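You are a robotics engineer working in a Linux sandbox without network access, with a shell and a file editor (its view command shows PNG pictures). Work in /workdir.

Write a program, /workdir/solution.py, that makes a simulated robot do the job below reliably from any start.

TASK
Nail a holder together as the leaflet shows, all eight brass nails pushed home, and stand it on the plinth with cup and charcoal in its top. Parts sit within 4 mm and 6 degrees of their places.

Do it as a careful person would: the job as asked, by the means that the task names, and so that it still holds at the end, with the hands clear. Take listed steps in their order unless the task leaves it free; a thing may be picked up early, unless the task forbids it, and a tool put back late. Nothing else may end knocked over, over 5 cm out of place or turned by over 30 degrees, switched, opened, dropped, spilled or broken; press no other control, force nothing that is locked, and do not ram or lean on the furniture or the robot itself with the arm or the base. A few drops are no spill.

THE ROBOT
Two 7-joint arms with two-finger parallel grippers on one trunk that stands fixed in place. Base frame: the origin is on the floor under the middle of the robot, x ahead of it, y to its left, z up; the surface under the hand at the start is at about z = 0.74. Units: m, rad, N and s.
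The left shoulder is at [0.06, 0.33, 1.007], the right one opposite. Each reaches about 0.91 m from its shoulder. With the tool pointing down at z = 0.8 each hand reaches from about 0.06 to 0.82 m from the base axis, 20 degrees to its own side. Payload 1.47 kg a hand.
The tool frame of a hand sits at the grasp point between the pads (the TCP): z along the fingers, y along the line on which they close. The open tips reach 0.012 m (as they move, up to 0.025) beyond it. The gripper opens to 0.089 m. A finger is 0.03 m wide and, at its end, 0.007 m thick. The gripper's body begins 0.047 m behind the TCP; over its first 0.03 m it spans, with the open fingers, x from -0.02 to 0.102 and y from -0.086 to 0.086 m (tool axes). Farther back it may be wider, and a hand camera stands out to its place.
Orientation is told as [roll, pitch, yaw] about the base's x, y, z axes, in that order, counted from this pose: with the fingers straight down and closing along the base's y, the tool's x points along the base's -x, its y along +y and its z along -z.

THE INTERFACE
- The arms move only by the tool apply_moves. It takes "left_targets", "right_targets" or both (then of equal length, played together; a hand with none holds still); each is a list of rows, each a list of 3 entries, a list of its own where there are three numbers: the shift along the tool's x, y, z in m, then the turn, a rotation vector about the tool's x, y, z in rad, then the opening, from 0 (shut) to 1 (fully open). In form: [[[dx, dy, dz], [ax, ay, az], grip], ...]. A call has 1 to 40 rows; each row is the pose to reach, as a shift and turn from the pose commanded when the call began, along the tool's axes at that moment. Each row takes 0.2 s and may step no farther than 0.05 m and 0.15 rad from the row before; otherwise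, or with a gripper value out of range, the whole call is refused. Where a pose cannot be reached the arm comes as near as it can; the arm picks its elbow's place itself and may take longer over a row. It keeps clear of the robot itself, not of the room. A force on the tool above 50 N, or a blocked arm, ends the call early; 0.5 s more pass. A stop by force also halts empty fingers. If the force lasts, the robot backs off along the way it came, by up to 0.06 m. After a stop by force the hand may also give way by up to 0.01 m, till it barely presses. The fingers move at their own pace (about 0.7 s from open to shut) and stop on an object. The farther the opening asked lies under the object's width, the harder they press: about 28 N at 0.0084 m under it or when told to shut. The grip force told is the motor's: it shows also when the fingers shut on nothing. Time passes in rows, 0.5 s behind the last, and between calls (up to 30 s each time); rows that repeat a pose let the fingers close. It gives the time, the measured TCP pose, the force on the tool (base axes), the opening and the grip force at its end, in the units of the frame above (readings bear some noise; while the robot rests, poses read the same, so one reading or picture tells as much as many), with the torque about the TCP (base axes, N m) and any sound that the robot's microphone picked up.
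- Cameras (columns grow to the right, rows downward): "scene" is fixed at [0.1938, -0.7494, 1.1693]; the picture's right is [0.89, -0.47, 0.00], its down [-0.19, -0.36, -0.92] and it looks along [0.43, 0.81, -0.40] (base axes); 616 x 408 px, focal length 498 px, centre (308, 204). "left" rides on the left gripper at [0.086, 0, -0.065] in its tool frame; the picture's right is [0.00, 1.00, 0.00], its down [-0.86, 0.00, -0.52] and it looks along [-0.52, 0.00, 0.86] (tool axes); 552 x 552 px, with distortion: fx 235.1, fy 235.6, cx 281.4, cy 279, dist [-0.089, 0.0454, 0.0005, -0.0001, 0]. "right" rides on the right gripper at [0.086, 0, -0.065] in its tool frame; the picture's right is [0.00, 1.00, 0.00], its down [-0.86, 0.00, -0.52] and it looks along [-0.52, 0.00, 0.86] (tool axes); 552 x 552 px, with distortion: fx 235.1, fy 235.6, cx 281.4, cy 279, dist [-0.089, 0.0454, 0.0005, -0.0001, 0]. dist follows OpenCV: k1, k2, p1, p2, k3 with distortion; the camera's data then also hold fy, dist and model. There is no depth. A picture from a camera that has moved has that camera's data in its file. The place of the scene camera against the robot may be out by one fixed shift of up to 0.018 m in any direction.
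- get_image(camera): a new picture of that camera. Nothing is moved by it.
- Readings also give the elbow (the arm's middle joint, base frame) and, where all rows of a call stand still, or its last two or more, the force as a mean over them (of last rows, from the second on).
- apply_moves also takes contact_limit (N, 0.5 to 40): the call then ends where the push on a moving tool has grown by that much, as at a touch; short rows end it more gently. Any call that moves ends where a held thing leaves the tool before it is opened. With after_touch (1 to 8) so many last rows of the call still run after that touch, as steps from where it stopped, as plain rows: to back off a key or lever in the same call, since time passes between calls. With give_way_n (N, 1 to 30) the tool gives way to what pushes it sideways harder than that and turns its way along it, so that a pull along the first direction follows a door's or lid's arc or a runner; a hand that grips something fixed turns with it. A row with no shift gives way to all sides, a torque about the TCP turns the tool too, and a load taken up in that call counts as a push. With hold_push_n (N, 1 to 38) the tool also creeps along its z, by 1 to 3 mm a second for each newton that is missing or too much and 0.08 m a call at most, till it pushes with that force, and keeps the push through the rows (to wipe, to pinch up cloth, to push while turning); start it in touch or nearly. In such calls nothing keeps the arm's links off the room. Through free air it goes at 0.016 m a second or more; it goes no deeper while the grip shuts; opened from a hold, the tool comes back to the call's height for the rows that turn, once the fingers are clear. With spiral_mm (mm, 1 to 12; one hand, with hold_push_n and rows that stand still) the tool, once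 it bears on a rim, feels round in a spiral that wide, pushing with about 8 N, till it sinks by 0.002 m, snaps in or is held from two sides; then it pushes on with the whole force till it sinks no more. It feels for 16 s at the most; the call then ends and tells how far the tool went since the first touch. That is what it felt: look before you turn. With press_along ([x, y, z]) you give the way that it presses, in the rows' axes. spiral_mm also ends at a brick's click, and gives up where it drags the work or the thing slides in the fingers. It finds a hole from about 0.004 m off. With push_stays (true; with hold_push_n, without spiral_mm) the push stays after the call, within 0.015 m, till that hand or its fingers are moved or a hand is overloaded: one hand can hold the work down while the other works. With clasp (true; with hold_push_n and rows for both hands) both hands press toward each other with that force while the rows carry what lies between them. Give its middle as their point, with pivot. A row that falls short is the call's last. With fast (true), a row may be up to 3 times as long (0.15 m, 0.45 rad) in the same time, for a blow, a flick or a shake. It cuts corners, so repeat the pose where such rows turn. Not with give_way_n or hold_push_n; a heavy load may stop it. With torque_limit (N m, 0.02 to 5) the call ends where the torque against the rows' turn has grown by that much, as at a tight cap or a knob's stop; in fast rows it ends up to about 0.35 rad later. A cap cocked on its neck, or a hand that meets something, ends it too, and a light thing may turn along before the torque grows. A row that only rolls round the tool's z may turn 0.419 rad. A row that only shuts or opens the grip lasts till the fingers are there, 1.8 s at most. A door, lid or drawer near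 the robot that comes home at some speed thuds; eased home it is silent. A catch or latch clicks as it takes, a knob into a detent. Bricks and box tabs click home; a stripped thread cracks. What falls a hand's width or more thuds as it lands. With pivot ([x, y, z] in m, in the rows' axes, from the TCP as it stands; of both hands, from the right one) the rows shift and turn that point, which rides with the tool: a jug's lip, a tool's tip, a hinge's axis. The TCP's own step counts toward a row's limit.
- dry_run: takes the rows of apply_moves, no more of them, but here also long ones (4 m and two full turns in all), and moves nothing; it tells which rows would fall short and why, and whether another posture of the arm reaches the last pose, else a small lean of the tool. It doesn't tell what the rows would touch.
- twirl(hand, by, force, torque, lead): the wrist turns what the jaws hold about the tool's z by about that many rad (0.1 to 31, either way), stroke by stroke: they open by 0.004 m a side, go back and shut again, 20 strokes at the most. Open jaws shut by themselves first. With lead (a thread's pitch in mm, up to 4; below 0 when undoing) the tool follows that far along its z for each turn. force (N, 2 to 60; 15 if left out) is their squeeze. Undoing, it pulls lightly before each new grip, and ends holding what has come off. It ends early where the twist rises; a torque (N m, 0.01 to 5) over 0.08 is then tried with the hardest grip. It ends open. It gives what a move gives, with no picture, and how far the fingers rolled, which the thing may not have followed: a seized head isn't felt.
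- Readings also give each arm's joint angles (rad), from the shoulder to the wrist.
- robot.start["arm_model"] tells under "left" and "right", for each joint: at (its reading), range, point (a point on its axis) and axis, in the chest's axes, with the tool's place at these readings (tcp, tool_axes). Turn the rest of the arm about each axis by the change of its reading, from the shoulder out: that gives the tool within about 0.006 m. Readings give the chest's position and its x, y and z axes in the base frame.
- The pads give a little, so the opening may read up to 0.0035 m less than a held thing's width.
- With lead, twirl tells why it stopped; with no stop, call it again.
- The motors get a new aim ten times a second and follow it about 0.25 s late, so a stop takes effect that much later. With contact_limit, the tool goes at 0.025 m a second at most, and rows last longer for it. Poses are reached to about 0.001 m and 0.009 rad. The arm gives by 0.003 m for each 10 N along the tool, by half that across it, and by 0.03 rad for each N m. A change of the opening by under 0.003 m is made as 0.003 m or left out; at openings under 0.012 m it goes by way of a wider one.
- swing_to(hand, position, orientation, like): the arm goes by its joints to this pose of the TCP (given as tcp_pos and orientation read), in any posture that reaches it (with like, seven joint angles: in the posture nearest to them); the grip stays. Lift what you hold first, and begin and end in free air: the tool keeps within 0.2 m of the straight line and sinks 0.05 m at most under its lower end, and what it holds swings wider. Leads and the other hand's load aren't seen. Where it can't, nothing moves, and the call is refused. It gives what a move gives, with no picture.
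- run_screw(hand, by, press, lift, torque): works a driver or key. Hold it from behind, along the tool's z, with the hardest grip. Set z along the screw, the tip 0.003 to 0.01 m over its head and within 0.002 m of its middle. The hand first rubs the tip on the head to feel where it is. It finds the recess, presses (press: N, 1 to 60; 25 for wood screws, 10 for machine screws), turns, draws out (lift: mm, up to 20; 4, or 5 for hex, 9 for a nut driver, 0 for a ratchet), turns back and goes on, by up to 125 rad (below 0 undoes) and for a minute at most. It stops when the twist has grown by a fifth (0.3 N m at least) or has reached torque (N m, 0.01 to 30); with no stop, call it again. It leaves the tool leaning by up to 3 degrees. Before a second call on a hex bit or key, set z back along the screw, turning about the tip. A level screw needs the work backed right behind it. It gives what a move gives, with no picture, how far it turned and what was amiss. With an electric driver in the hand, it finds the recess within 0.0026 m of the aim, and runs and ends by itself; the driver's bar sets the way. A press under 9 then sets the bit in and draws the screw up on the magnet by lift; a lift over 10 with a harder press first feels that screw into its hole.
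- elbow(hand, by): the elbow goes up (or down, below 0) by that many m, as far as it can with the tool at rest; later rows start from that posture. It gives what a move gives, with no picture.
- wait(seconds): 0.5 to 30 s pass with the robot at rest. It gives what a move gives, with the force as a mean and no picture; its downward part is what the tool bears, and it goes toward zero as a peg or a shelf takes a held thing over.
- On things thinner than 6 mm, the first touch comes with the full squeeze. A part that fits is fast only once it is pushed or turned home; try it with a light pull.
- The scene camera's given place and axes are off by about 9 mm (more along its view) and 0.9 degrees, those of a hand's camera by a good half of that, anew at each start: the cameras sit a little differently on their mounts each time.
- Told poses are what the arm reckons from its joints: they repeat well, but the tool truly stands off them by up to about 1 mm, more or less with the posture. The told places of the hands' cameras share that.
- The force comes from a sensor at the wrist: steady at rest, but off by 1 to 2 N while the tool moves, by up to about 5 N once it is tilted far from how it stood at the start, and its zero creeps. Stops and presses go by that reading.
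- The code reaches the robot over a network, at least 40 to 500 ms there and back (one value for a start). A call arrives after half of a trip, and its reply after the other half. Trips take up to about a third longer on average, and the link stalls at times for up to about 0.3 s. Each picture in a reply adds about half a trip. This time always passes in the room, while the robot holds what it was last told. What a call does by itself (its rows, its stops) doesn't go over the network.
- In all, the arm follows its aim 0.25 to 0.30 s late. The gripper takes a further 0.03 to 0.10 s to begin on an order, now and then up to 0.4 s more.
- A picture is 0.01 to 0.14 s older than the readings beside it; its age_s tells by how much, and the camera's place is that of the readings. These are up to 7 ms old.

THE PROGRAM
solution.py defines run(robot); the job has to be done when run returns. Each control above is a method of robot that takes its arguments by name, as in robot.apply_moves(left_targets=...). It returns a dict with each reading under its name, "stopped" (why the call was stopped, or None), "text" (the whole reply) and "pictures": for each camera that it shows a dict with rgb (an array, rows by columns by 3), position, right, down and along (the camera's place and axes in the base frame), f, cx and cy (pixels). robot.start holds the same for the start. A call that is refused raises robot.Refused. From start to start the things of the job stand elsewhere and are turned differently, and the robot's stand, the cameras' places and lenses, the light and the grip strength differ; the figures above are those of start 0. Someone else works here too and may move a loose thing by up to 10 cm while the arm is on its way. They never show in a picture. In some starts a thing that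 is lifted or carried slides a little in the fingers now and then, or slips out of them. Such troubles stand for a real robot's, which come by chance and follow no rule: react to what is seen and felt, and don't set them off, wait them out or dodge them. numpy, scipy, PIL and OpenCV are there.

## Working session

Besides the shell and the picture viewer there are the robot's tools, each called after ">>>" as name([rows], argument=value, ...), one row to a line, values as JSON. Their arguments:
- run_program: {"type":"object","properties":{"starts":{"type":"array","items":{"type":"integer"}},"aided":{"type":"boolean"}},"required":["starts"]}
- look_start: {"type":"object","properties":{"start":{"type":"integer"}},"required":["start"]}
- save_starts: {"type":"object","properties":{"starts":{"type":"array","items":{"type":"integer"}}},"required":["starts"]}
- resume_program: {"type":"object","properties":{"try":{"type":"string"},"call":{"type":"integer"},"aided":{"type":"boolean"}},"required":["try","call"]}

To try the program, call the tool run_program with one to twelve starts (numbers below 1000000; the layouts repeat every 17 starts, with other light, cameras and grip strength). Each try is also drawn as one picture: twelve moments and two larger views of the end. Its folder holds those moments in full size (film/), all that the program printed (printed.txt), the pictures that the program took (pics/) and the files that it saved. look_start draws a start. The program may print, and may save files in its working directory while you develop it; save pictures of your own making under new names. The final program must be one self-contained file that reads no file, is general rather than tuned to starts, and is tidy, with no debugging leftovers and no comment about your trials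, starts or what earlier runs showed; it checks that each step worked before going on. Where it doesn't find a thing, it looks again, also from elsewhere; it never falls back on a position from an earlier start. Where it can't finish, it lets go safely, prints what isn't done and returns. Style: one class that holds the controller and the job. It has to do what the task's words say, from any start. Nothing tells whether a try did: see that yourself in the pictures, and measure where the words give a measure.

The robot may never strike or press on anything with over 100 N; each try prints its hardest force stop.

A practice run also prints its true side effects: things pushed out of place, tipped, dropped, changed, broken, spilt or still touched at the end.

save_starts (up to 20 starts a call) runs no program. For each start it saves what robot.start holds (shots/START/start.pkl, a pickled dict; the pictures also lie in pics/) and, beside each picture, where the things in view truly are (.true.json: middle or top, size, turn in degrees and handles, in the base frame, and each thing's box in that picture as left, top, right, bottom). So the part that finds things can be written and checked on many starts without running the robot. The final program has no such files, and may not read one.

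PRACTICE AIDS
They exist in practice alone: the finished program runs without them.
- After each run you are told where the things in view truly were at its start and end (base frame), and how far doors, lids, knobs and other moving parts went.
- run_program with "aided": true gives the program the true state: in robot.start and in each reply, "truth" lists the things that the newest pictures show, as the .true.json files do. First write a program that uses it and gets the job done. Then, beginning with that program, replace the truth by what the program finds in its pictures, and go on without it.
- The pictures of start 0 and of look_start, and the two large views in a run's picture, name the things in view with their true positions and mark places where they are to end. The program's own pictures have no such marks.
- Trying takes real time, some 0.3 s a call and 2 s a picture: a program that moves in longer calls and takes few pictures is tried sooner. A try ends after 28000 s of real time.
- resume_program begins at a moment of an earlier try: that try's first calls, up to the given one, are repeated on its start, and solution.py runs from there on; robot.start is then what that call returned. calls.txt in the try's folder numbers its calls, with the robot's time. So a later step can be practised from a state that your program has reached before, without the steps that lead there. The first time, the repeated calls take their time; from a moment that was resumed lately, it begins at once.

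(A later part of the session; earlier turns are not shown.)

```bash
cd /workdir && cat src/f_job.py
```

```text
TRIES = 12
AIR = 25 * MM
STEEP = np.cos(42 * DEG)


class Trouble(Exception):
    """A step didn't work."""


class NoWay(Trouble):
    """A move wasn't begun, as no way was found for it."""


def thing(name, shape, pose):
    return SimpleNamespace(name=name, shape=shape, pose=pose, size=norm(shape.corners).max(), lost=False, grip=None,
                           kind=KINDS.get(name.rstrip(" 0123456789")))


def hand_at(pose, width):
    return thing("hand", whole_hand(int(round(width / MM))), pose)


def solids_of(items):
    return [planes for item in items for planes in solids_at(item.shape, item.pose)]


def gaps(points, items):
    """How far points are from the things, up to 0.15 m."""
    out = np.full(points.shape[:-1], 0.15)
    for item in items:
        near = norm(points - item.pose[:3, 3]) < item.size + 0.15
        if near.any():
            out[near] = np.minimum(out[near], gap_to(carry(inverse(item.pose), points[near]), item.shape.solids))
    return out


def clearance(poses, width, items, load=None):
    """The room to spare between the things and a hand with its load, at each of the poses."""
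    points, room = hand_probes(int(round(width / MM)))
    if load:
        outline = np.vstack([load.shape.corners, edge_samples(load.shape, 15 * MM).points])
        points, room = np.vstack([points, carry(load.pose, outline)]), np.r_[room, np.zeros(len(outline))]
    return (gaps(np.array([carry(pose, points) for pose in poses]), items) - room).min(1)


def ways_out(poses):
    """Where a hand withdraws to from each of the poses: up if it points down, else back."""
    return np.where(poses[..., 2:3, 2:3] < -STEEP, shift(z=0.07) @ poses, poses @ shift(z=-0.07))


def access(poses, width, items):
    """The room to spare for a hand on its way to and from each of the poses."""
    return np.min([clearance(stage, width, items) for stage in np.linspace(poses, ways_out(poses), 3)], 0)


def sure(grip):
    """Whether it is known how a thing will sit in a grip."""
    return grip.play < 8 * MM


def can_pass(first, second):
    """Whether the first grip leaves room for another hand to have the second."""
    return sure(first) and clearance([second.tool], second.opening, [hand_at(first.tool, first.opening)])[0] > MM


def squeeze(room):
    """The cost of having little room."""
    return np.interp(room / MM, (-100, 0, 1.5, 5), (1000, 7, 2, 0))


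def sits(item, pose, slack=4 * MM):
    """Whether no corner of a thing stands out by more than the slack from the room that it has at a pose."""
    room = CHARCOAL_ROOM if item.shape is CHARCOAL else item.shape
    return gap_to(carry(inverse(pose) @ item.pose, item.shape.corners), room.solids).max() < slack


class Job:
    """The controller of the two arms, and the job that they do."""

    def __init__(self, robot):
        self.robot = robot
        self.mishaps = Trouble, robot.Refused, ValueError, LookupError
        self.readings = dict(robot.start)
        chest = shift(*self.readings["chest position"])
        chest[:3, :3] = Rotation.from_matrix(np.transpose(self.readings["chest axes"])).as_matrix()
        self.arm = {hand: arm_from(self.readings["arm_model"][hand], chest) for hand in OTHER}
        self.aim = {hand: self.measured(hand) for hand in OTHER}
        self.opening = {hand: WIDE_OPEN for hand in OTHER}
        self.mounts = {hand: [] for hand in OTHER}
        self.correction = {hand: None for hand in OTHER}
        self.load = {hand: None for hand in OTHER}
        self.things = {}
        self.nails_seen, self.nails_left = 0, 2 * len(HOLES)
        self.standing, self.snapped, self.taken_from = None, False, np.eye(4)
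        self.chance, self.variety = np.random.default_rng(0), 0
        self.note("table", box((-2000, 2000), (-2000, 2000), (-500, 0)), shift(z=TABLE_TOP))

    # Readings

    def measured(self, hand):
        pose = np.eye(4)
        pose[:3, :3] = Rotation.from_euler("xyz", self.readings[hand + "_orientation"]).as_matrix()
        return placed(pose @ DOWN, self.readings[hand + "_tcp_pos"])

    def joints(self, hand):
        return np.array(self.readings[hand + "_joint angles"])

    def width(self, hand):
        return self.readings[hand + "_width"]

    def force(self, hand):
        return np.array(self.readings[hand + "_force"])

    # What is where

    def note(self, name, shape, pose):
        self.things[name] = thing(name, shape, pose)
        return self.things[name]

    def others(self, *names):
        return [item for name, item in self.things.items() if name not in names and not item.lost]

    def loose_nails(self):
        return [item for item in self.others() if item.shape is NAIL]

    def bulk(self, hand, pose=None):
        """A hand, its load and its arm as things, where they are or at another pose."""
        posture = self.joints(hand) if pose is None else self.plan(hand, [pose])[1]
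        pose, load = self.aim[hand] if pose is None else pose, self.load[hand]
        items = [hand_at(pose, self.width(hand))] + ([thing(load.name, load.shape, pose @ load.pose)] if load else [])
        if posture is not None:
            _, (elbow,), (wrist,) = forward(self.arm[hand], posture)
            items += [thing("arm", LIMB, placed(turn_between([0, 0, 1], unit(elbow - end)), end)) for end in (wrist, self.arm[hand].point[0])]
        return items

    def room(self, hand, poses, width=None):
        """The room round a hand and its load at each pose. The other arm counts as thicker than it is."""
        width, load = width or self.width(hand), self.load[hand]
        return np.minimum(clearance(poses, width, self.others(), load), clearance(poses, width, self.bulk(OTHER[hand]), load) - 15 * MM)

    # Planning

    def cheapest(self, options, judge=lambda option: 0):
        """Of (cost, option) pairs, the best option once the judge's cost is added. After trouble, chance has a say."""
        best, least = None, np.inf
        costs = np.array([cost for cost, _ in options]) + self.chance.uniform(0, self.variety ** 0.75, len(options))
        for i in np.argsort(costs):
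            if costs[i] + 0.15 >= least:
                break
            cost = costs[i] + judge(options[i][1])
            if cost < least:
                best, least = options[i][1], cost
        return best

    def awkwardness(self, hand, postures):
        """A cost of postures: near joint limits, stretched, twisted, with a low elbow or near something."""
        arm = self.arm[hand]
        tool, elbow, wrist = forward(arm, postures)
        spare = np.minimum(postures - arm.range[:, 0], arm.range[:, 1] - postures)
        stretch = norm(wrist - arm.point[0])
        room = gaps(np.stack([elbow * part + wrist * (1 - part) for part in (0, 0.4, 1)], 1), self.others()).min(1)
        cost = (12 * (np.maximum(0.5 - spare, 0) ** 2).sum(1) + 0.3 * postures[:, 2] ** 2 + 0.25 * postures[:, 4] ** 2
                + 40 * np.maximum(stretch - longest(arm) + 0.03, 0) + 60 * np.maximum(0.37 - stretch, 0) ** 2
                + 1.5 * np.maximum(-postures[:, 5], 0) + 10 * np.maximum(arm.point[0, 2] + 0.08 - elbow[:, 2], 0))
        across = norm((np.stack([wrist, each(tool, (0, 0, -0.22))]) - self.arm[OTHER[hand]].point[0])[..., :2]).min(0)
        possible = ((spare.min(1) > 0.1) & (stretch < longest(arm) - 4 * MM) & (stretch > 0.19)
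                    & (room > 0.065) & (across > 0.25))
        return np.where(possible, cost, np.inf)

    def plan(self, hand, poses, near=None, haste=0.03):
        """The cost of going through poses that lie close together, and the posture to begin with."""
        later, later_cost = None, None
        for pose in poses[::-1]:
            postures = postures_for(self.arm[hand], pose, 360)
            cost = self.awkwardness(hand, postures) if len(postures) else np.zeros(0)
            postures, cost = postures[cost < np.inf], cost[cost < np.inf] / len(poses)
            if not len(postures):
                return np.inf, None
            if later is not None:
                jump = cdist(postures, later, "sqeuclidean")
                cost = cost + np.where(jump < 2.5, 0.5 * jump + later_cost, np.inf).min(1)
            later, later_cost = postures, cost
        later_cost = later_cost + haste * ((later - (self.joints(hand) if near is None else near)) ** 2).sum(1)
        return later_cost.min(), later[later_cost.argmin()]

    def swing_is_clear(self, hand, needed, start, end):
        parts = np.linspace(0, 1, 7 + int(8 * abs(end - start).max()))
        poses, elbows, wrists = forward(self.arm[hand], start + parts[:, None] * (end - start))
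        path, forearm = poses[:, :3, 3], np.linspace(wrists, elbows, 4)
        return (cdist(path, np.linspace(path[0], path[-1])).min(1).max() < 0.19 and path[:, 2].min() > path[[0, -1], 2].min() - 0.045
                and gaps(forearm, self.others() + self.bulk(OTHER[hand])).min() > 0.06 and self.room(hand, poses).min() > needed)

    def stop_between(self, hand, start, goal, scatter):
        """A posture, chosen by chance, that has the hand over the straight way from one posture to another."""
        arm, part = self.arm[hand], self.chance.uniform(-0.25, 1.25, 1).clip(0, 1)
        posture = start + part * (goal - start) + self.chance.normal(0, scatter, 7)
        first, last, pose = forward(arm, [start, goal, posture])[0]
        place = (first + part * (last - first))[:3, 3]
        home = unit(arm.point[0, :2] - place[:2])
        offset = np.r_[home * self.chance.normal(0.1, 0.2), self.chance.uniform(0, 0.6)] * (0.15 + scatter)
        found = self.plan(hand, [placed(pose, place + offset)], posture, 2)[1]
        return posture if found is None else found

    def hazard(self, hand, places):
        """What a way through places costs by the metre: with a load, more when it is high or not over the table."""
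        if not self.load[hand]:
            return 1
        beyond = self.things["jig"].pose[0, 3] + TABLE[0, 0] + 0.08 - places[..., 0]
        return 1 + 30 * beyond.clip(0) + 8 * (places[..., 2] - TABLE_TOP).clip(0)

    def route(self, hand, goal):
        """The postures by way of which an arm best gets to the goal, clear of everything."""
        arm, stops = self.arm[hand], np.array([self.joints(hand), goal])
        ends = forward(arm, stops)[0]
        needed = np.clip(self.room(hand, ends).min(), 8 * MM, AIR) - 6 * MM
        hindmost = min(ends[:, 0, 3].min() - 0.02, 0.25)
        clear = functools.lru_cache(None)(lambda i, j: self.swing_is_clear(hand, needed, stops[i], stops[j]))
        if clear(0, 1) and (not self.load[hand] or norm(stops[1] - stops[0]) < 1.5):
            return []
        for scatter in (0.05, 0.25, 0.35, 0.45):
            more = np.array([self.stop_between(hand, *stops[:2], scatter) for _ in range(50)])
            poses = forward(arm, more)[0]
            good = (self.awkwardness(hand, more) < 12) & (self.room(hand, poses) > AIR) & (poses[:, 0, 3] > hindmost)
            stops = np.vstack([stops, more[good]])
            swings = np.linspace(stops[:, None], stops[None], 5)
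            places = forward(arm, swings.reshape(-1, 7))[0][:, :3, 3].reshape(swings.shape[:3] + (3,))
            lengths = norm(np.diff(places, axis=0)) + 0.02 * norm(swings[1] - swings[0])
            costs = 0.1 + (lengths * self.hazard(hand, (places[1:] + places[:-1]) / 2)).sum(0)
            for _ in range(200):
                path, before = [1], dijkstra(costs, indices=0, return_predecessors=True)[1]
                while path[0]:
                    path.insert(0, before[path[0]])
                blocked = [leg for leg in zip(path, path[1:]) if not clear(*leg)]
                if not blocked:
                    return stops[path[1:-1]]
                costs[tuple(np.transpose(blocked))] += 1000
        raise NoWay(f"the {hand} arm finds no free way")

    def clear_of(self, hand, pose, wanted=AIR, least=0.0, opening=None):
        """The nearest pose with the room wanted that a straight way, gone with the opening, joins to a pose."""
        if not least and self.room(hand, [pose])[0] > wanted:
            return pose
        up, back, home = np.array([0, 0, 1]), -pose[:3, 2], unit(self.arm[hand].point[0] - pose[:3, 3])
        distances, options = np.arange(0, 0.2, 0.005), []
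        direct = (up, back) if self.load[hand] or back[2] > STEEP else (back,)
        any_way = up, back, up + back, up + home, back + home, home, up + (0, SIDE[hand], 0)
        for direction in direct if least else any_way:
            poses = [shift(*unit(direction) * far) @ pose for far in distances]
            room = self.room(hand, poses)
            passage = self.room(hand, poses, opening) if opening else room
            passage = np.minimum(passage, 4 * passage)
            loss = np.maximum.accumulate(np.minimum(np.maximum.accumulate(passage), 10 * MM) - passage).clip(0)
            cost = 20 * distances + (loss + (wanted + 3 * MM - room).clip(0) / 3 + (least - distances).clip(0)) / MM + 200 * (room < 9 * MM)
            options.append((cost.min() + 0.7 * bool(options), poses[cost.argmin()]))
        return self.cheapest(options, lambda option: 9 * (self.plan(hand, [option, pose])[0] == np.inf))

    # Moving

    def swing(self, hand, pose, posture, splits=3):
        """Goes to a pose by the joints. A way that the robot refuses is gone in parts, the shortest ones by feel."""
        angles = Rotation.from_matrix((pose @ DOWN)[:3, :3]).as_euler("xyz")
        try:
            self.readings.update(self.robot.swing_to(hand=hand, position=pose[:3, 3].tolist(),
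                                                     orientation=angles.tolist(), like=posture.tolist()))
        except self.robot.Refused:
            self.log("refused", splits, pose @ DOWN, posture)  #dev
            middle = (self.joints(hand) + posture) / 2
            if splits:
                self.swing(hand, forward(self.arm[hand], middle)[0][0], middle, splits - 1)
                self.swing(hand, pose, posture, splits - 1)
            else:
                self.move(hand, pose, contact_limit=8)
        self.aim[hand] = pose
        self.trace("swing", hand)  #dev
        if abs(self.joints(hand) - posture).max() > 0.1: self.log("  . unlike", (self.joints(hand) - posture).round(2))  #dev
        if self.readings["stopped"] or not close(self.measured(hand), pose, 5 * MM, 0.05):
            self.readings.update(self.robot.wait(seconds=1))
            self.aim[hand] = self.measured(hand)
            self.trace("wait", hand)  #dev
            self.check_holds()
            raise Trouble(f"the {hand} arm was stopped on its way")
        self.check_holds()

    def withdraw(self, hand, wanted=AIR):
        pose = self.clear_of(hand, self.aim[hand], wanted)
        if pose is not self.aim[hand]:
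            self.move(hand, pose, **{"contact_limit": 15} if self.room(hand, [self.aim[hand]])[0] < 5 * MM else {})

    def travel(self, hand, pose, *onward):
        """Takes a hand through free air to a pose, in a posture that also suits the poses onward."""
        if close(self.aim[hand], pose, 0.04, 0.5):
            room = self.room(hand, np.linspace(self.aim[hand], pose, 9))
            if room.min() > room[[0, -1]].min() - MM:
                self.move(hand, pose)
                return
        self.withdraw(hand)
        gate = self.clear_of(hand, pose)
        cost, posture = self.plan(hand, [gate, pose, *onward])
        if cost == np.inf or clearance([pose], self.width(hand), self.bulk(OTHER[hand]), self.load[hand])[0] < 0:
            raise NoWay(f"a pose is out of the {hand} arm's reach")
        stops = self.route(hand, posture)
        while len(stops):
            self.swing(hand, forward(self.arm[hand], stops)[0][0], stops[0])
            stops = stops[1:] if abs(self.joints(hand) - stops[0]).max() < 0.2 else self.route(hand, posture)
        self.swing(hand, gate, posture)
        if gate is not pose:
            self.move(hand, pose)

    def move(self, hand, pose, creep=0.0, step=1.2 * MM, **options):
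        """Moves a hand straight to a pose, the last stretch in short steps. Tells whether nothing stopped it."""
        start = self.aim[hand]
        change = inverse(start) @ pose
        way, angle = change[:3, 3], rotvec(change)
        slow = min(1.0, creep / max(norm(way), 1e-6))
        brisk = int(np.ceil((1 - slow) * max(norm(angle) / 0.1, norm(way) / 0.02, 0.5)))
        gentle = min(int(np.ceil(slow * max(norm(way) / step, norm(angle) / 0.03, 0.5))), 40 - brisk)
        parts = np.r_[np.linspace(0, 1 - slow, brisk + 1)[1:], np.linspace(1 - slow, 1, gentle + 1)[1:]]
        rows = [[(way * part).tolist(), (angle * part).tolist(), self.opening[hand] / WIDE_OPEN] for part in parts]
        self.readings.update(self.robot.apply_moves(**{hand + "_targets": rows}, **options))
        self.aim[hand] = pose
        self.snapped |= "snap" in self.readings["text"]
        self.trace("move", hand)  #dev
        arrived = not self.readings["stopped"] and close(self.measured(hand), pose, (15 + 1.5 * norm(self.force(hand))) * MM, 0.1)
        if not arrived:
            got = np.clip((inverse(start) @ self.measured(hand))[:3, 3] @ way / max(way @ way, 1e-12), 0, 1)
            on_line = start @ nudge(got * np.r_[way, angle])
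            self.aim[hand] = on_line if close(on_line, self.measured(hand), 3 * MM, 0.03) else self.measured(hand)
        self.check_holds()
        return arrived

    def press(self, hand, goal, most):
        """Pushes straight toward a pose till it is reached or the force is at its most, and eases off.

        The arm sags sideways under the load, which is made up for step by step. Gives the distance that was left.
        """
        idle, way = self.force(hand), unit((goal - self.aim[hand])[:3, 3])
        self.move(hand, goal, 1, 0.8 * MM, contact_limit=3)
        for _ in range(30):
            missing = (goal - self.measured(hand))[:3, 3]
            self.log("   press", missing @ way / MM, (missing - missing @ way * way) / MM, (idle - self.force(hand)) @ way, ((idle - self.force(hand)) - (idle - self.force(hand)) @ way * way)[:2])  #dev
            if missing @ way < 0.5 * MM or (idle - self.force(hand)) @ way > (min(most, 23) if self.snapped else most):
                break
            self.move(hand, shift(*missing + (3 * MM - missing @ way) * way) @ self.aim[hand], 1)
        self.move(hand, shift(*-(missing @ way) * way) @ goal, 1, 4 * MM)
        return missing @ way

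    def set_fingers(self, hand, width):
        width = float(np.clip(width, 0, WIDE_OPEN))
        if width != self.opening[hand]:
            self.opening[hand] = width
            self.move(hand, self.aim[hand])
        return self.width(hand)

    def check_holds(self):
        for hand, load in self.load.items():
            if load and self.width(hand) < self.opening[hand] + MM:
                self.load[hand] = None
                if not self.load[OTHER[hand]]:
                    self.note(load.name, load.shape, self.aim[hand] @ load.pose).lost = True
                raise Trouble(f"the {load.name} slipped out of the {hand} hand")

    # Seeing

    def picture(self, hand):
        picture = self.robot.get_image(camera=hand)["pictures"][hand]
        self.mounts[hand].append(inverse(self.measured(hand)) @ told_camera(picture))
        mount = np.mean(self.mounts[hand], 0)
        mount[:3, :3] = Rotation.from_matrix(mount[:3, :3]).as_matrix()
        correction, margin = (np.eye(4), 8 * MM) if self.correction[hand] is None else (self.correction[hand], 2.5 * MM)
        view = make_view(picture, mount, correction, self.width(hand), margin)
        view.partner = solids_of([hand_at(self.measured(OTHER[hand]), self.width(OTHER[hand]))])
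        self.keep(hand, picture, view)  #dev
        return view

    def look(self, hand, point, distance, yaw, along=(0, 0, -1)):
        """Takes a picture of a point, looking about along a direction, with the hand turned about to the yaw."""
        def fault(pose):
            ray = point - carry(pose, EYE)
            return 15 * abs(norm(ray) - distance) + norm((unit(ray) - along) * (1.4, 1.4, 5)) ** 2 + 12 * (1 - unit(ray) @ pose[:3, :3] @ SIGHT)

        def judge(pose):
            if self.room(hand, [pose])[0] < 12 * MM:
                return np.inf
            return self.plan(hand, [pose])[0] + 3 * hidden(carry(pose, EYE), point + AROUND, screens).mean()

        screens = [planes for planes in solids_of(self.others() + self.bulk(OTHER[hand])[:1]) if gap_to(point[None], [planes])[0] > 6 * MM]
        (x, y), options = unit(point[:2] - self.arm[hand].point[0, :2]), []
        for angle, lean, farther in itertools.product(np.arange(-180, 180, 30) * DEG, np.arange(0, 61, 12) * DEG, (0, 0.025, 0.05, 0.09, 0.16)):
            pose = turn(y * lean, -x * lean) @ turn(z=yaw + angle) @ DOWN
            pose = placed(pose, point - pose[:3, :3] @ (SIGHT * (distance + farther) + EYE))
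            options.append((0.5 * lean + abs(angle) + fault(pose), pose))
        pose = self.cheapest(options, judge)
        if pose is None:
            raise NoWay(f"the {hand} hand can't look there")
        self.travel(hand, pose)
        return self.picture(hand)

    def make_way(self, hand, work):
        """Takes a hand to its own side of where its partner is going to work, unless it is there."""
        def nuisance(pose, bulk):
            room = min(clearance([pose], self.width(hand), avoid, self.load[hand])[0], clearance(partner_poses, WIDE_OPEN, bulk).min())
            return max(0.08 - room, 0) + max(0.05 - SIDE[hand] * (pose[1, 3] - work[1, 3]), 0)

        def judge(pose):
            if self.room(hand, [pose])[0] < AIR:
                return np.inf
            return self.plan(hand, [pose], haste=0.2)[0] + 500 * nuisance(pose, self.bulk(hand, pose))

        partner_poses = work, shift(z=0.08) @ work
        avoid = [item for pose in partner_poses for item in self.bulk(OTHER[hand], pose)]
        if nuisance(self.aim[hand], self.bulk(hand)):
            places = (0.42, 0.17, 0.22), (0.42, 0.3, 0.22), (0.4, 0.45, 0.25), (0.33, 0.58, 0.27), (0.25, 0.72, 0.36)
            pose = self.cheapest([(4 * y, shift(x, SIDE[hand] * y, TABLE_TOP + z) @ turn(z=yaw * DEG) @ DOWN)
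                                  for yaw in range(0, 360, 45) for x, y, z in places], judge)
            if pose is not None:
                self.travel(hand, pose)
```

```bash
cd /workdir && cat src/g_find.py src/c_parts.py
```

```text
    # Finding

    def find_jig(self):
        view = self.picture(LEFT)
        for point in ((0.55, 0.1), (0.65, 0.25), (0.45, -0.05), None):
            guess = search([view], JIG, shift(z=TABLE_TOP), (0.3, -0.3), (0.9, 0.45), np.arange(-30, 31, 2) * DEG, 1, 4 * MM)[0][1]
            if jig_in(view, guess, 0.02, np.arange(-2, 3) * DEG)[1] > 0.45:
                return guess
            if point:
                view = self.look(LEFT, np.r_[point, TABLE_TOP], 0.42, 0)
        raise Trouble("the jig isn't to be seen")

    def survey(self):
        """Looks the table over, calibrates both cameras on the jig and finds the things."""
        jig = self.find_jig()
        self.note("jig", JIG, jig)
        self.note("borders", BORDERS, jig)
        self.note("unseen", union(box((-300, 400), (-600, 600), (0, 90)), moved(LEAFLET, shift(0.1))), jig)
        views = {LEFT: [], RIGHT: []}
        for hand, x, y, distance, yaw in SURVEY:
            views[hand].append(self.look(hand, carry(jig, [x, y, 0.02]), distance, yaw * DEG + 0.4 * self.variety))
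        jigs = []
        for hand in (RIGHT, LEFT):
            nearest = sorted(views[hand], key=lambda view: norm(view.camera[:2, 3] - jig[:2, 3]))[:4]
            jig, agreement, self.correction[hand] = calibrated(nearest, jig)
            jigs.append(jig)
            self.log("calibrated", hand, agreement, jig, self.correction[hand])  #dev
            if agreement < 0.5:
                raise Trouble(f"the {hand} camera can't be calibrated on the jig")
            for view in views[hand]:
                view.camera = view.told @ self.correction[hand]
                view.free = free_of_hand(view, 2.5 * MM)
        del self.things["unseen"]
        jig = shift(*np.mean(jigs, 0)[:3, 3]) @ turn(z=heading(np.mean(jigs, 0)))
        self.note("jig", JIG, jig)
        self.note("borders", BORDERS, jig)
        views = views[LEFT] + views[RIGHT]
        foot = search(views, LEAFLET, shift(z=TABLE_TOP), carry(jig, [0.05, -0.2, 0]), carry(jig, [0.25, 0.2, 0]),
                      heading(jig) + np.arange(-10, 11, 2) * DEG, 1, 5 * MM)[0][1]
        self.note("leaflet", LEAFLET, fit_pose(views, LEAFLET, foot, LYING, solids_at(JIG, jig))[0])
        for name in ("keyhole panel 1", "keyhole panel 2", "side panel 1", "side panel 2", "plinth", "nail block", "cup", "charcoal"):
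            self.locate(name, views, *(jig[:2, 3] + TABLE))
        for name, (shape, panel) in STANDS.items():
            first, second = self.things[panel + " 1"].pose, self.things[panel + " 2"].pose
            self.note(name, shape, shift(*(first[:2, 3] + second[:2, 3]) / 2, TABLE_TOP) @ turn(z=heading(first)))
        self.locate_nails(views, *(jig[:2, 3] + TABLE))

    def locate(self, name, views, low, high):
        """Searches the views for a thing that rests in its usual way between two corners."""
        kind, others, best = KINDS[name.rstrip(" 12")], self.others(name, *STANDS), 0.2
        for score, pose in search(views, kind.shape, shift(z=TABLE_TOP) @ kind.rest, low, high, kind.yaws, 10):
            if score * 0.95 > best:
                pose, agreement, _ = fit_pose(views, kind.shape, pose, LYING, solids_of(others), (4, 2, 1.5))
                if score * agreement > best and gaps(carry(pose, core_of(kind.shape)), others).min() > 0:
                    best = score * agreement
                    self.note(name, kind.shape, pose)
        self.log("located", name, best, self.things[name].pose if best > 0.2 else None)  #dev
        if best <= 0.2:
            raise Trouble(f"the {name} isn't to be seen")

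    def is_new(self, point):
        """Whether a point is off the known nails, loose or driven."""
        holes = np.vstack([carry(self.things["jig"].pose @ bay @ FACE_PLACE, HOLES) for bay in (BAY_A, BAY_B)])
        return gaps(point[None], self.loose_nails())[0] > 3 * MM and (norm(holes[:-self.nails_left] - point) > 8 * MM).all()

    def new_brass(self, views, low, high):
        """Where the views show brass between two corners that isn't a known nail."""
        solids = solids_of([item for item in self.others("table") if item.shape is not NAIL])
        for plainness, spot in brass_spots(views, solids, low, high):
            if self.is_new(spot):
                yield plainness, spot, solids

    def note_nail(self, kind, pose):
        self.nails_seen += 1
        return self.note(f"{kind} {self.nails_seen}", NAIL, pose)

    def locate_nails(self, views, low, high):
        for plainness, spot, solids in self.new_brass(views, low, high):
            if len(self.loose_nails()) < self.nails_left and plainness > 0.09:
                pose, like = resting_nail(views, spot, solids, LYING_NAILS)
                self.log("nail", plainness, like, pose)  #dev
                if like * plainness > 0.085:
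                    self.note_nail("nail", pose)

    def looks_at(self, points, distance=0.25, yaws=()):
        """Views of as many of the points as a free hand can look at."""
        views = []
        for point, yaw in zip(points, [*yaws, *self.chance.uniform(0.5, 1.5, len(points)) * np.pi]):
            hand = min(OTHER, key=lambda hand: norm(point - self.arm[hand].point[0]) + bool(self.load[hand]))
            with contextlib.suppress(NoWay):
                self.make_way(OTHER[hand], shift(*point) @ shift(z=distance - 0.07) @ DOWN)
                self.set_fingers(hand, WIDE_OPEN)
                views.append(self.look(hand, point, distance, yaw))
        if not views:
            raise Trouble("no hand can look there")
        return views

    def lookouts(self, place=None):
        """Views with the corners of the area that they cover: first round a place, then of the whole table."""
        jig = self.things["jig"].pose
        if place is not None:
            middle = np.clip(place[:2], *(jig[:2, 3] + TABLE * 0.8))
            points = at_height(middle + np.array(circle(0.085, 5)) + self.chance.normal(0, 0.01, (5, 2)), TABLE_TOP + 0.02)
            yield self.looks_at(points), middle - 0.2, middle + 0.2
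        points = carry(jig, [(x, y, 0.02) for y in np.linspace(-0.42, 0.38, 7) for x in (-0.15, 0, 0.17) if x <= 0 or abs(y) > 0.25])
        yield self.looks_at(points + self.chance.normal(0, 0.01, points.shape)), *(jig[:2, 3] + TABLE * 1.05)

    def find_nail(self, place=None):
        """Looks for one more nail, with a close look at everything that might be one."""
        for views, low, high in self.lookouts(place):
            for plainness, spot, solids in itertools.islice(self.new_brass(views, low, high), 3 + self.variety):
                yaws = (np.arange(4) + self.chance.uniform()) * np.pi / 2
                near = self.looks_at([spot - 0.045 * turn(z=yaw)[:3, 0] for yaw in yaws], 0.15, yaws)
                pose, like = fallen_nail(near, spot, solids, self.chance)
                self.log("fallen nail", plainness, spot / MM, like, pose)  #dev
                if like > 0.6 and self.is_new(pose[:3, 3]):
                    return self.note_nail("fallen nail", pose)
        raise Trouble("a nail isn't to be seen")

    def find_again(self, item):
        """Looks for a thing that has been moved or has fallen, and gives it as it now lies."""
        if item.shape is NAIL:
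            del self.things[item.name]
            return self.find_nail(item.pose[:3, 3])
        item.lost, others = True, self.others(item.name)
        sunk = [shift(z=-depth) @ item.pose for depth in np.arange(0, item.pose[2, 3] - TABLE_TOP, 6 * MM)]
        for views, low, high in self.lookouts(item.pose[:3, 3]):
            resting = [pose for _, pose in search(views, item.shape, shift(z=TABLE_TOP) @ item.kind.rest, low, high, item.kind.yaws, 6)]
            fits = [weighed_fit(views, item.shape, pose, LYING, others, 1.05) for pose in [item.pose] + resting]
            fallen = [self.taken_from] + sunk + search_fallen(views, item.shape, others, low, high, self.chance)
            fits += [weighed_fit(views, item.shape, pose, LOOSE, others, 1) for pose in fallen]
            pose, merit = max(fits, key=lambda fit: fit[1])
            self.log("found", item.name, merit, pose, np.array([fit[1] for fit in fits]).round(2))  #dev
            if merit > 0.55 - 0.02 * self.variety:
                return self.note(item.name, item.shape, pose)
        raise Trouble(f"the {item.name} isn't to be seen")


# The things, in mm. Panels, holder and bays have x toward the wide end, y across and z up as they lie in the jig.

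THICK = 7.5
FLARE, RISE = 0.083, 0.062
HOLE_X = 50


def half_width(x):
    return 41.6 + FLARE * x


def half_depth(x):
    return 28.2 + RISE * x


def slab(outline, low, high, fillings):
    top, bottom = ring([(x, y, high) for x, y in outline], 1), ring([(x, y, low) for x, y in outline], -1)
    faces = np.stack([top.faces[:, 0], np.roll(top.faces[:, 0], 1, 0)], 1)
    sharp = np.flatnonzero(dot(faces[:, 0], faces[:, 1]) < 0.9)
    uprights = SimpleNamespace(corners=np.vstack([top.corners, bottom.corners]), edges=np.c_[sharp, sharp + len(outline)],
                               faces=faces[sharp], solids=[])
    return union(top, bottom, uprights, *[filling(convex([(x, y, z) for x, y in part for z in (low, high)])) for part in fillings])


def panel_shape(end, half, horn, notch, narrow, wide):
    side = [(notch - end, -narrow), (-end, horn - half(-end)), (-end, -half(-end)),
            (end, -half(end)), (end, horn - half(end)), (end - notch, -wide)]
    middle = [(x, s * half(x)) for x in (notch - end, end - notch) for s in (-1, 1)]
    return slab(side + [(x, -y) for x, y in side[::-1]], -THICK / 2, THICK / 2,
                [middle, side[1:5], [(x, -y) for x, y in side[1:5]]])


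def jig_shape():
    def wall(x):
        return half_width(x) + 0.7

    parts = [ring([(-106, -149.4, 12), (88, -149.4, 12), (88, 149.4, 12), (-106, 149.4, 12)], 1),
             filling(box((-106, 88), (-149.4, 149.4), (0, 12)))]
    for y0, floor in ((75, 33.7), (-75, 21.4)):
        parts.append(convex([(x, y0 + s * (wall(x) + 10), z) for x in (-88, 88) for s in (-1, 1) for z in (12, floor - RISE * x)]))
        for s, (e, inner) in itertools.product((-1, 1), ((-1, 27.2), (1, 40.2))):
            def profile(x, thickness):
                low, top = floor - RISE * x, 97.4 + RISE * x
                return (0, low), (thickness, low), (thickness, top), (2.3, top), (0, top - 2.9)

            parts.append(convex([(x, y0 + s * (wall(x) + d), z) for x in (e * 63.6, e * 88) for d, z in profile(x, 10)]))
            parts.append(convex([(e * (80 + d), y0 + s * y, z) for y in (inner, wall(e * 80)) for d, z in profile(e * 84, 8)]))
    parts.append(convex([(x, 75 + s * (33.2 + FLARE * x - d), z - RISE * x) for x in (-48.9, 48.9) for s in (-1, 1)
                         for d, z in ((0, 33.7), (0, 59.9), (2.9, 64.8))]))
    for e in (-1, 1):
        parts.append(convex([(e * x, 75 + s * wall(e * x), 33.7 - RISE * e * 80 + z) for s in (-1, 1)
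                             for x, z in ((77, 0), (82.1, 0), (82.1, 13.4), (80, 13.4), (77, 7.6))]))
    return union(*parts)


def plinth_shape():
    half = [(46, -46), (46, -24.4), (39, -15.8), (39, 15.8), (46, 24.4), (46, 46)]
    base = slab(half + [(-x, -y) for x, y in half], 0, 17.5,
                [list(itertools.product(x, y)) for x, y in (((-39, 39), (-46, 46)), ((-46, 46), (24, 46)), ((-46, 46), (-46, -24)))])
    return union(base, convex([(a * (22 - d), b * (26 - d), z) for a in (-1, 1) for b in (-1, 1)
                               for d, z in ((0, 17.5), (0, 36.8), (2.7, 41.5))]))


def cup_shape():
    def rim(x, y, z):
        half = [(x, 4 - y), (x, y - 4), (x - 4, y), (4 - x, y)]
        return [(a, b, z) for a, b in half] + [(-a, -b, z) for a, b in half]

    top, foot = rim(28.2, 35.5, 40), rim(23.8, 30.4, 0)
    walls = [[(x * k, y * k, z) for x, y, z in (top[i], top[i - 1], foot[i], foot[i - 1]) for k in (0.975, 1)] for i in range(8)]
    return union(ring(top, 1), ring(foot, -1), ring(rim(23.2, 29.6, 0.8), 1),
                 *[filling(convex(wall)) for wall in walls + [foot + rim(23.8, 30.4, 0.8)]],
                 *[box((s * 28.2, s * 42), (-19, 19), (39.3, 40.1)) for s in (-1, 1)])


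def circle(radius, count):
    return [(radius * np.cos(a), radius * np.sin(a)) for a in np.arange(count) * 2 * np.pi / count]


def mouths(outline, *poses):
    """The edges of an opening at each pose in the upper face of a part, and likewise in its lower face."""
    edges = ring([(x, y, 0) for x, y in outline], 1)
    edges.faces[:, 0] = edges.faces[:, 1]
    return union(*[moved(edges, side @ pose) for pose in poses for side in (np.eye(4), OVER)])


KEYHOLE = [(-18.3, 0), (-13.5, 9), (-7, 13.6), (-3, 11), (7.5, 13.5), (15, 11.5), (21, 6.3), (23.4, 0)]
HOLES = np.array([(x, s * (half_width(x) - THICK / 2), THICK / 2) for x in (-HOLE_X, HOLE_X) for s in (-1, 1)]) * MM
FACE_PANEL = union(panel_shape(79, half_width, 6.4, 12.9, 15.5, 26.7), mouths(circle(1.4, 8), *[shift(*hole) for hole in HOLES]),
                   mouths(KEYHOLE + [(x, -y) for x, y in KEYHOLE[-2:0:-1]], at_mm(z=THICK / 2)))
SIDE_PANEL = union(moved(panel_shape(75.7, half_depth, 4.8, 10, 9.7, 17.5), ON_EDGE),
                   mouths(circle(1.4, 8), *[at_mm(x, 0, half_depth(x)) for x in (-HOLE_X, HOLE_X)]))
JIG, PLINTH, CUP = jig_shape(), plinth_shape(), cup_shape()
CHARCOAL = slab(circle(16.7, 16), -8, 8, [circle(16.7, 16)])
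NAIL_BLOCK = box((-40, 40), (-75, 75), (0, 13))
SLOTTED_BLOCK = box((-50, 50), (-42, 42), (0, 28))
RACK = box((-43, 43), (-110, 110), (0, 19.5))
STANDS = {"rack": (RACK, "keyhole panel"), "slotted block": (SLOTTED_BLOCK, "side panel")}
LEAFLET = union(convex([(x, y, z) for y in (-211, 211) for x, z in ((0, 1), (148, 265), (151, 264), (3, 0))]),
                filling(convex([(x, y, z) for y in (-200, 200) for x, z in ((3, 0), (149, 262), (153, 262), (195, 0))])))

# The table top round the jig, which is screwed to it, and what borders on it: the wall and the next bench.
TABLE_TOP = 0.74
TABLE = np.array([(-0.23, -0.52), (0.3, 0.46)])
HANDY = 0.42, -0.08
BORDERS = union(box((295, 400), (-900, 900), (0, 900)), box((-300, 300), (550, 900), (0, 60)), box((-300, 300), (720, 900), (0, 280)))

# Places: of the panels and the cup in the holder, of the holder in the bays and on the plinth, of the charcoal.
SIDE_PLACES = [shift(y=s * (half_width(0) - THICK / 2) * MM) @ turn(z=s * np.arctan(FLARE)) for s in (-1, 1)]
FACE_PLACE = shift(z=(half_depth(0) + THICK / 2) * MM) @ turn(y=-np.arctan(RISE))
BAY_A, BAY_B = shift(0, 75 * MM, 62 * MM), shift(0, -75 * MM, 62 * MM)
ON_PLINTH = shift(z=96.5 * MM) @ turn(y=-90 * DEG)
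CUP_PLACE = turn(y=90 * DEG) @ shift(z=(66 - 39.3) * MM)
CHARCOAL_PLACE, CHARCOAL_ROOM = shift(z=12.5 * MM), box((-23, 23), (-29, 29), (-8, 8))
SIDES = union(*[moved(SIDE_PANEL, place) for place in SIDE_PLACES])
TROUGH = joined(SIDES, moved(FACE_PANEL, FACE_PLACE))
HOLDER = joined(TROUGH, moved(FACE_PANEL, OVER @ FACE_PLACE))

# How the loose things rest, above the table top.
SIDE_REST = shift(z=40.3 * MM) @ turn(y=-np.arctan(RISE))
FACE_REST = shift(z=23.6 * MM)
CHARCOAL_REST = shift(z=8 * MM)

# The hands.
WIDE_OPEN = 0.0888
LIMB = convex([(x, y, z) for x, y in circle(55, 8) for z in (-35, 360)])
EYE = np.array([0.086, 0, -0.065])
SIGHT = unit(np.array([-0.3, 0, 1]))
AROUND = np.array([(x, y, 0) for x, y in circle(15 * MM, 6)])

# A nail as balls (x, y, z, radius), with its origin in the middle of the head and z toward the point.
NAIL_LENGTH, HEAD_RADIUS, HEAD_HALF = 20 * MM, 4.5 * MM, 2 * MM
NAIL_POINT = np.array([0, 0, NAIL_LENGTH])
NAIL_BALLS = np.array([(0, 0, z, min(1.05, 0.3 * (20 - z))) for z in np.linspace(2.5, 19, 18)] + [(0, 0, 0.2, 2.1)]
                      + [(x, y, 1.1, 1.5) for x, y in circle(3.15, 14)] + [(x, y, 0.3, 1.9) for x, y in circle(2.1, 7)]) * MM
NAIL = union(convex([(x, y, z) for x, y in circle(4.5, 12) for z in (-1.5, 2)]), box((-1, 1), (-1, 1), (2, 20)))
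LYING_NAILS = [turn(z=yaw * DEG) @ turn(y=90 * DEG) @ at_mm(z=-along) for yaw in range(0, 360, 12) for along in (0, 3, 8)]
SPIRAL = np.array([(0, 0), (1.2, 0.5), (1.2, -0.5), (2.2, 0.4), (-1, 0.5), (-1, -0.5), (2.2, -0.5), (0, 1.2), (0, -1.2), (-2, 0), (0, 0)]) * MM
UPRIGHT_NAILS = [at_mm(x, y, -2.5) for x in (-4, 0, 4) for y in (-4, 0, 4)]
```

```bash
cd /workdir && ls dev runs | head -150; cat dev/t_end.py; ls runs/037_start216 runs/037_start216/film; tail -5 runs/037_start216/calls.txt; df -h . | tail -1; nproc
```

```text
dev:
G
L
P
T
base0.py
build.py
cal0.py
crop.py
fitjig.py
fitparts.py
fitparts2.py
geo.py
home.py
hooks.py
lib.py
mont.py
nails.py
nt.py
ov.py
sag.py
spot.py
sub.py
survey.py
t1.py
t_cal.py
t_clear.py
t_coal.py
t_col.py
t_drop.py
t_end.py
t_fall2.py
t_fallen.py
t_far.py
t_find.py
t_hard.py
t_held.py
t_ho.py
t_hole.py
t_hole2.py
t_inhand.py
t_jig.py
t_lean.py
t_map.py
t_meet.py
t_nail.py
t_nails.py
t_nplan.py
t_rough.py
t_rough2.py
t_route.py
t_slide.py
t_slide0.py
t_spots.py
t_tilt.py
t_truth.py
t_ways.py
tr.py
tri0.py
wrap.py
x_a.py
x_all.py
x_b.py
x_c.py
x_force.py
x_pad.py
x_rim.py
x_survey.py
x_sw2.py
x_swing.py

runs:
002_start1
003_start0
004_start0
005_start12
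005_start6
006_start0
006_start1
006_start2
006_start3
006_start4
006_start5
006_start7
006_start8
007_start10
007_start11
007_start13
007_start14
007_start15
007_start16
007_start9
008_start9
009_start0
009_start9
010_start0
010_start1
010_start5
010_start9
011_start1
012_start1
013_start0
013_start1
013_start10
013_start3
013_start7
013_start9
014_start0
014_start1
014_start10
014_start13
014_start3
014_start4
014_start7
014_start9
015_start9
016_start9
017_start0
017_start12
017_start16
017_start2
017_start4
017_start5
017_start6
017_start8
018_start12
018_start16
019_start6
020_start0
020_start12
020_start16
020_start2
020_start4
020_start5
020_start6
020_start8
021_start4
022_start4
023_start18
023_start24
023_start27
023_start30
024_start18
024_start24
024_start27
024_start30
025_start30
026_start18
026_start24
026_start27
exec(open('dev/lib.py').read())
half=turn(z=np.pi)
for s in map(int,sys.argv[1:]):
    self=offline_job(s); T=self.things; J=T['jig'].pose; P=T['plinth'].pose; H=P@ON_PLINTH; out=[]
    def go(name,tg):
        it=T[name]; W=self.ways(it,[(0,p) for p in tg],it.kind.grips,True); K=self.ways(it,[(0,it.pose@t) for t in it.kind.twins],it.kind.grips); C=self.choose(it,[(0,p) for p in tg])
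        out.append('%s %s/%s:%s'%(name[:4],'%.1f'%K[0].cost if K else 'NONE','%.1f'%W[0].cost if W else 'NONE','%s%s%.1f'%(C[0].hand[0],C[1].hand[0],C[0].cost+C[1].cost) if C else 'NONE')); it.pose=tg[0]
    go('side panel 1',[J@BAY_A@SIDE_PLACES[1]]); go('side panel 2',[J@BAY_A@SIDE_PLACES[0]]); go('keyhole panel 1',[J@BAY_A@FACE_PLACE])
    for n in list(T):
        if 'side' in n or n=='keyhole panel 1' or T[n].shape is NAIL: del T[n]
    go('keyhole panel 2',[J@BAY_B@FACE_PLACE]); del T['keyhole panel 2']
    self.note('holder',HOLDER,J@BAY_B); go('holder',[H,P@half@ON_PLINTH]); go('cup',[H@CUP_PLACE,H@CUP_PLACE@half]); go('charcoal',[H@CUP_PLACE@at_mm(z=9),H@CUP_PLACE@half@at_mm(z=9)])
    print(s,(P[:2,3]/MM).round(),round(heading(P)/DEG),' '.join(out),flush=True)
runs/037_start216:
calls.txt
film
film.png
pics
printed.txt
solution.py

runs/037_start216/film:
00_0s.png
01_74s.png
02_132s.png
03_192s.png
04_301s.png
05_490s.png
06_786s.png
07_1022s.png
08_1259s.png
09_1471s.png
10_1823s.png
11_2185s.png
1035 2181.4 s get_image
1036 2182.6 s swing_to
1037 2182.8 s get_image
1038 2184.6 s swing_to
1039 2184.8 s get_image
/dev/vda        252G   11G   71G  14% /
2
```

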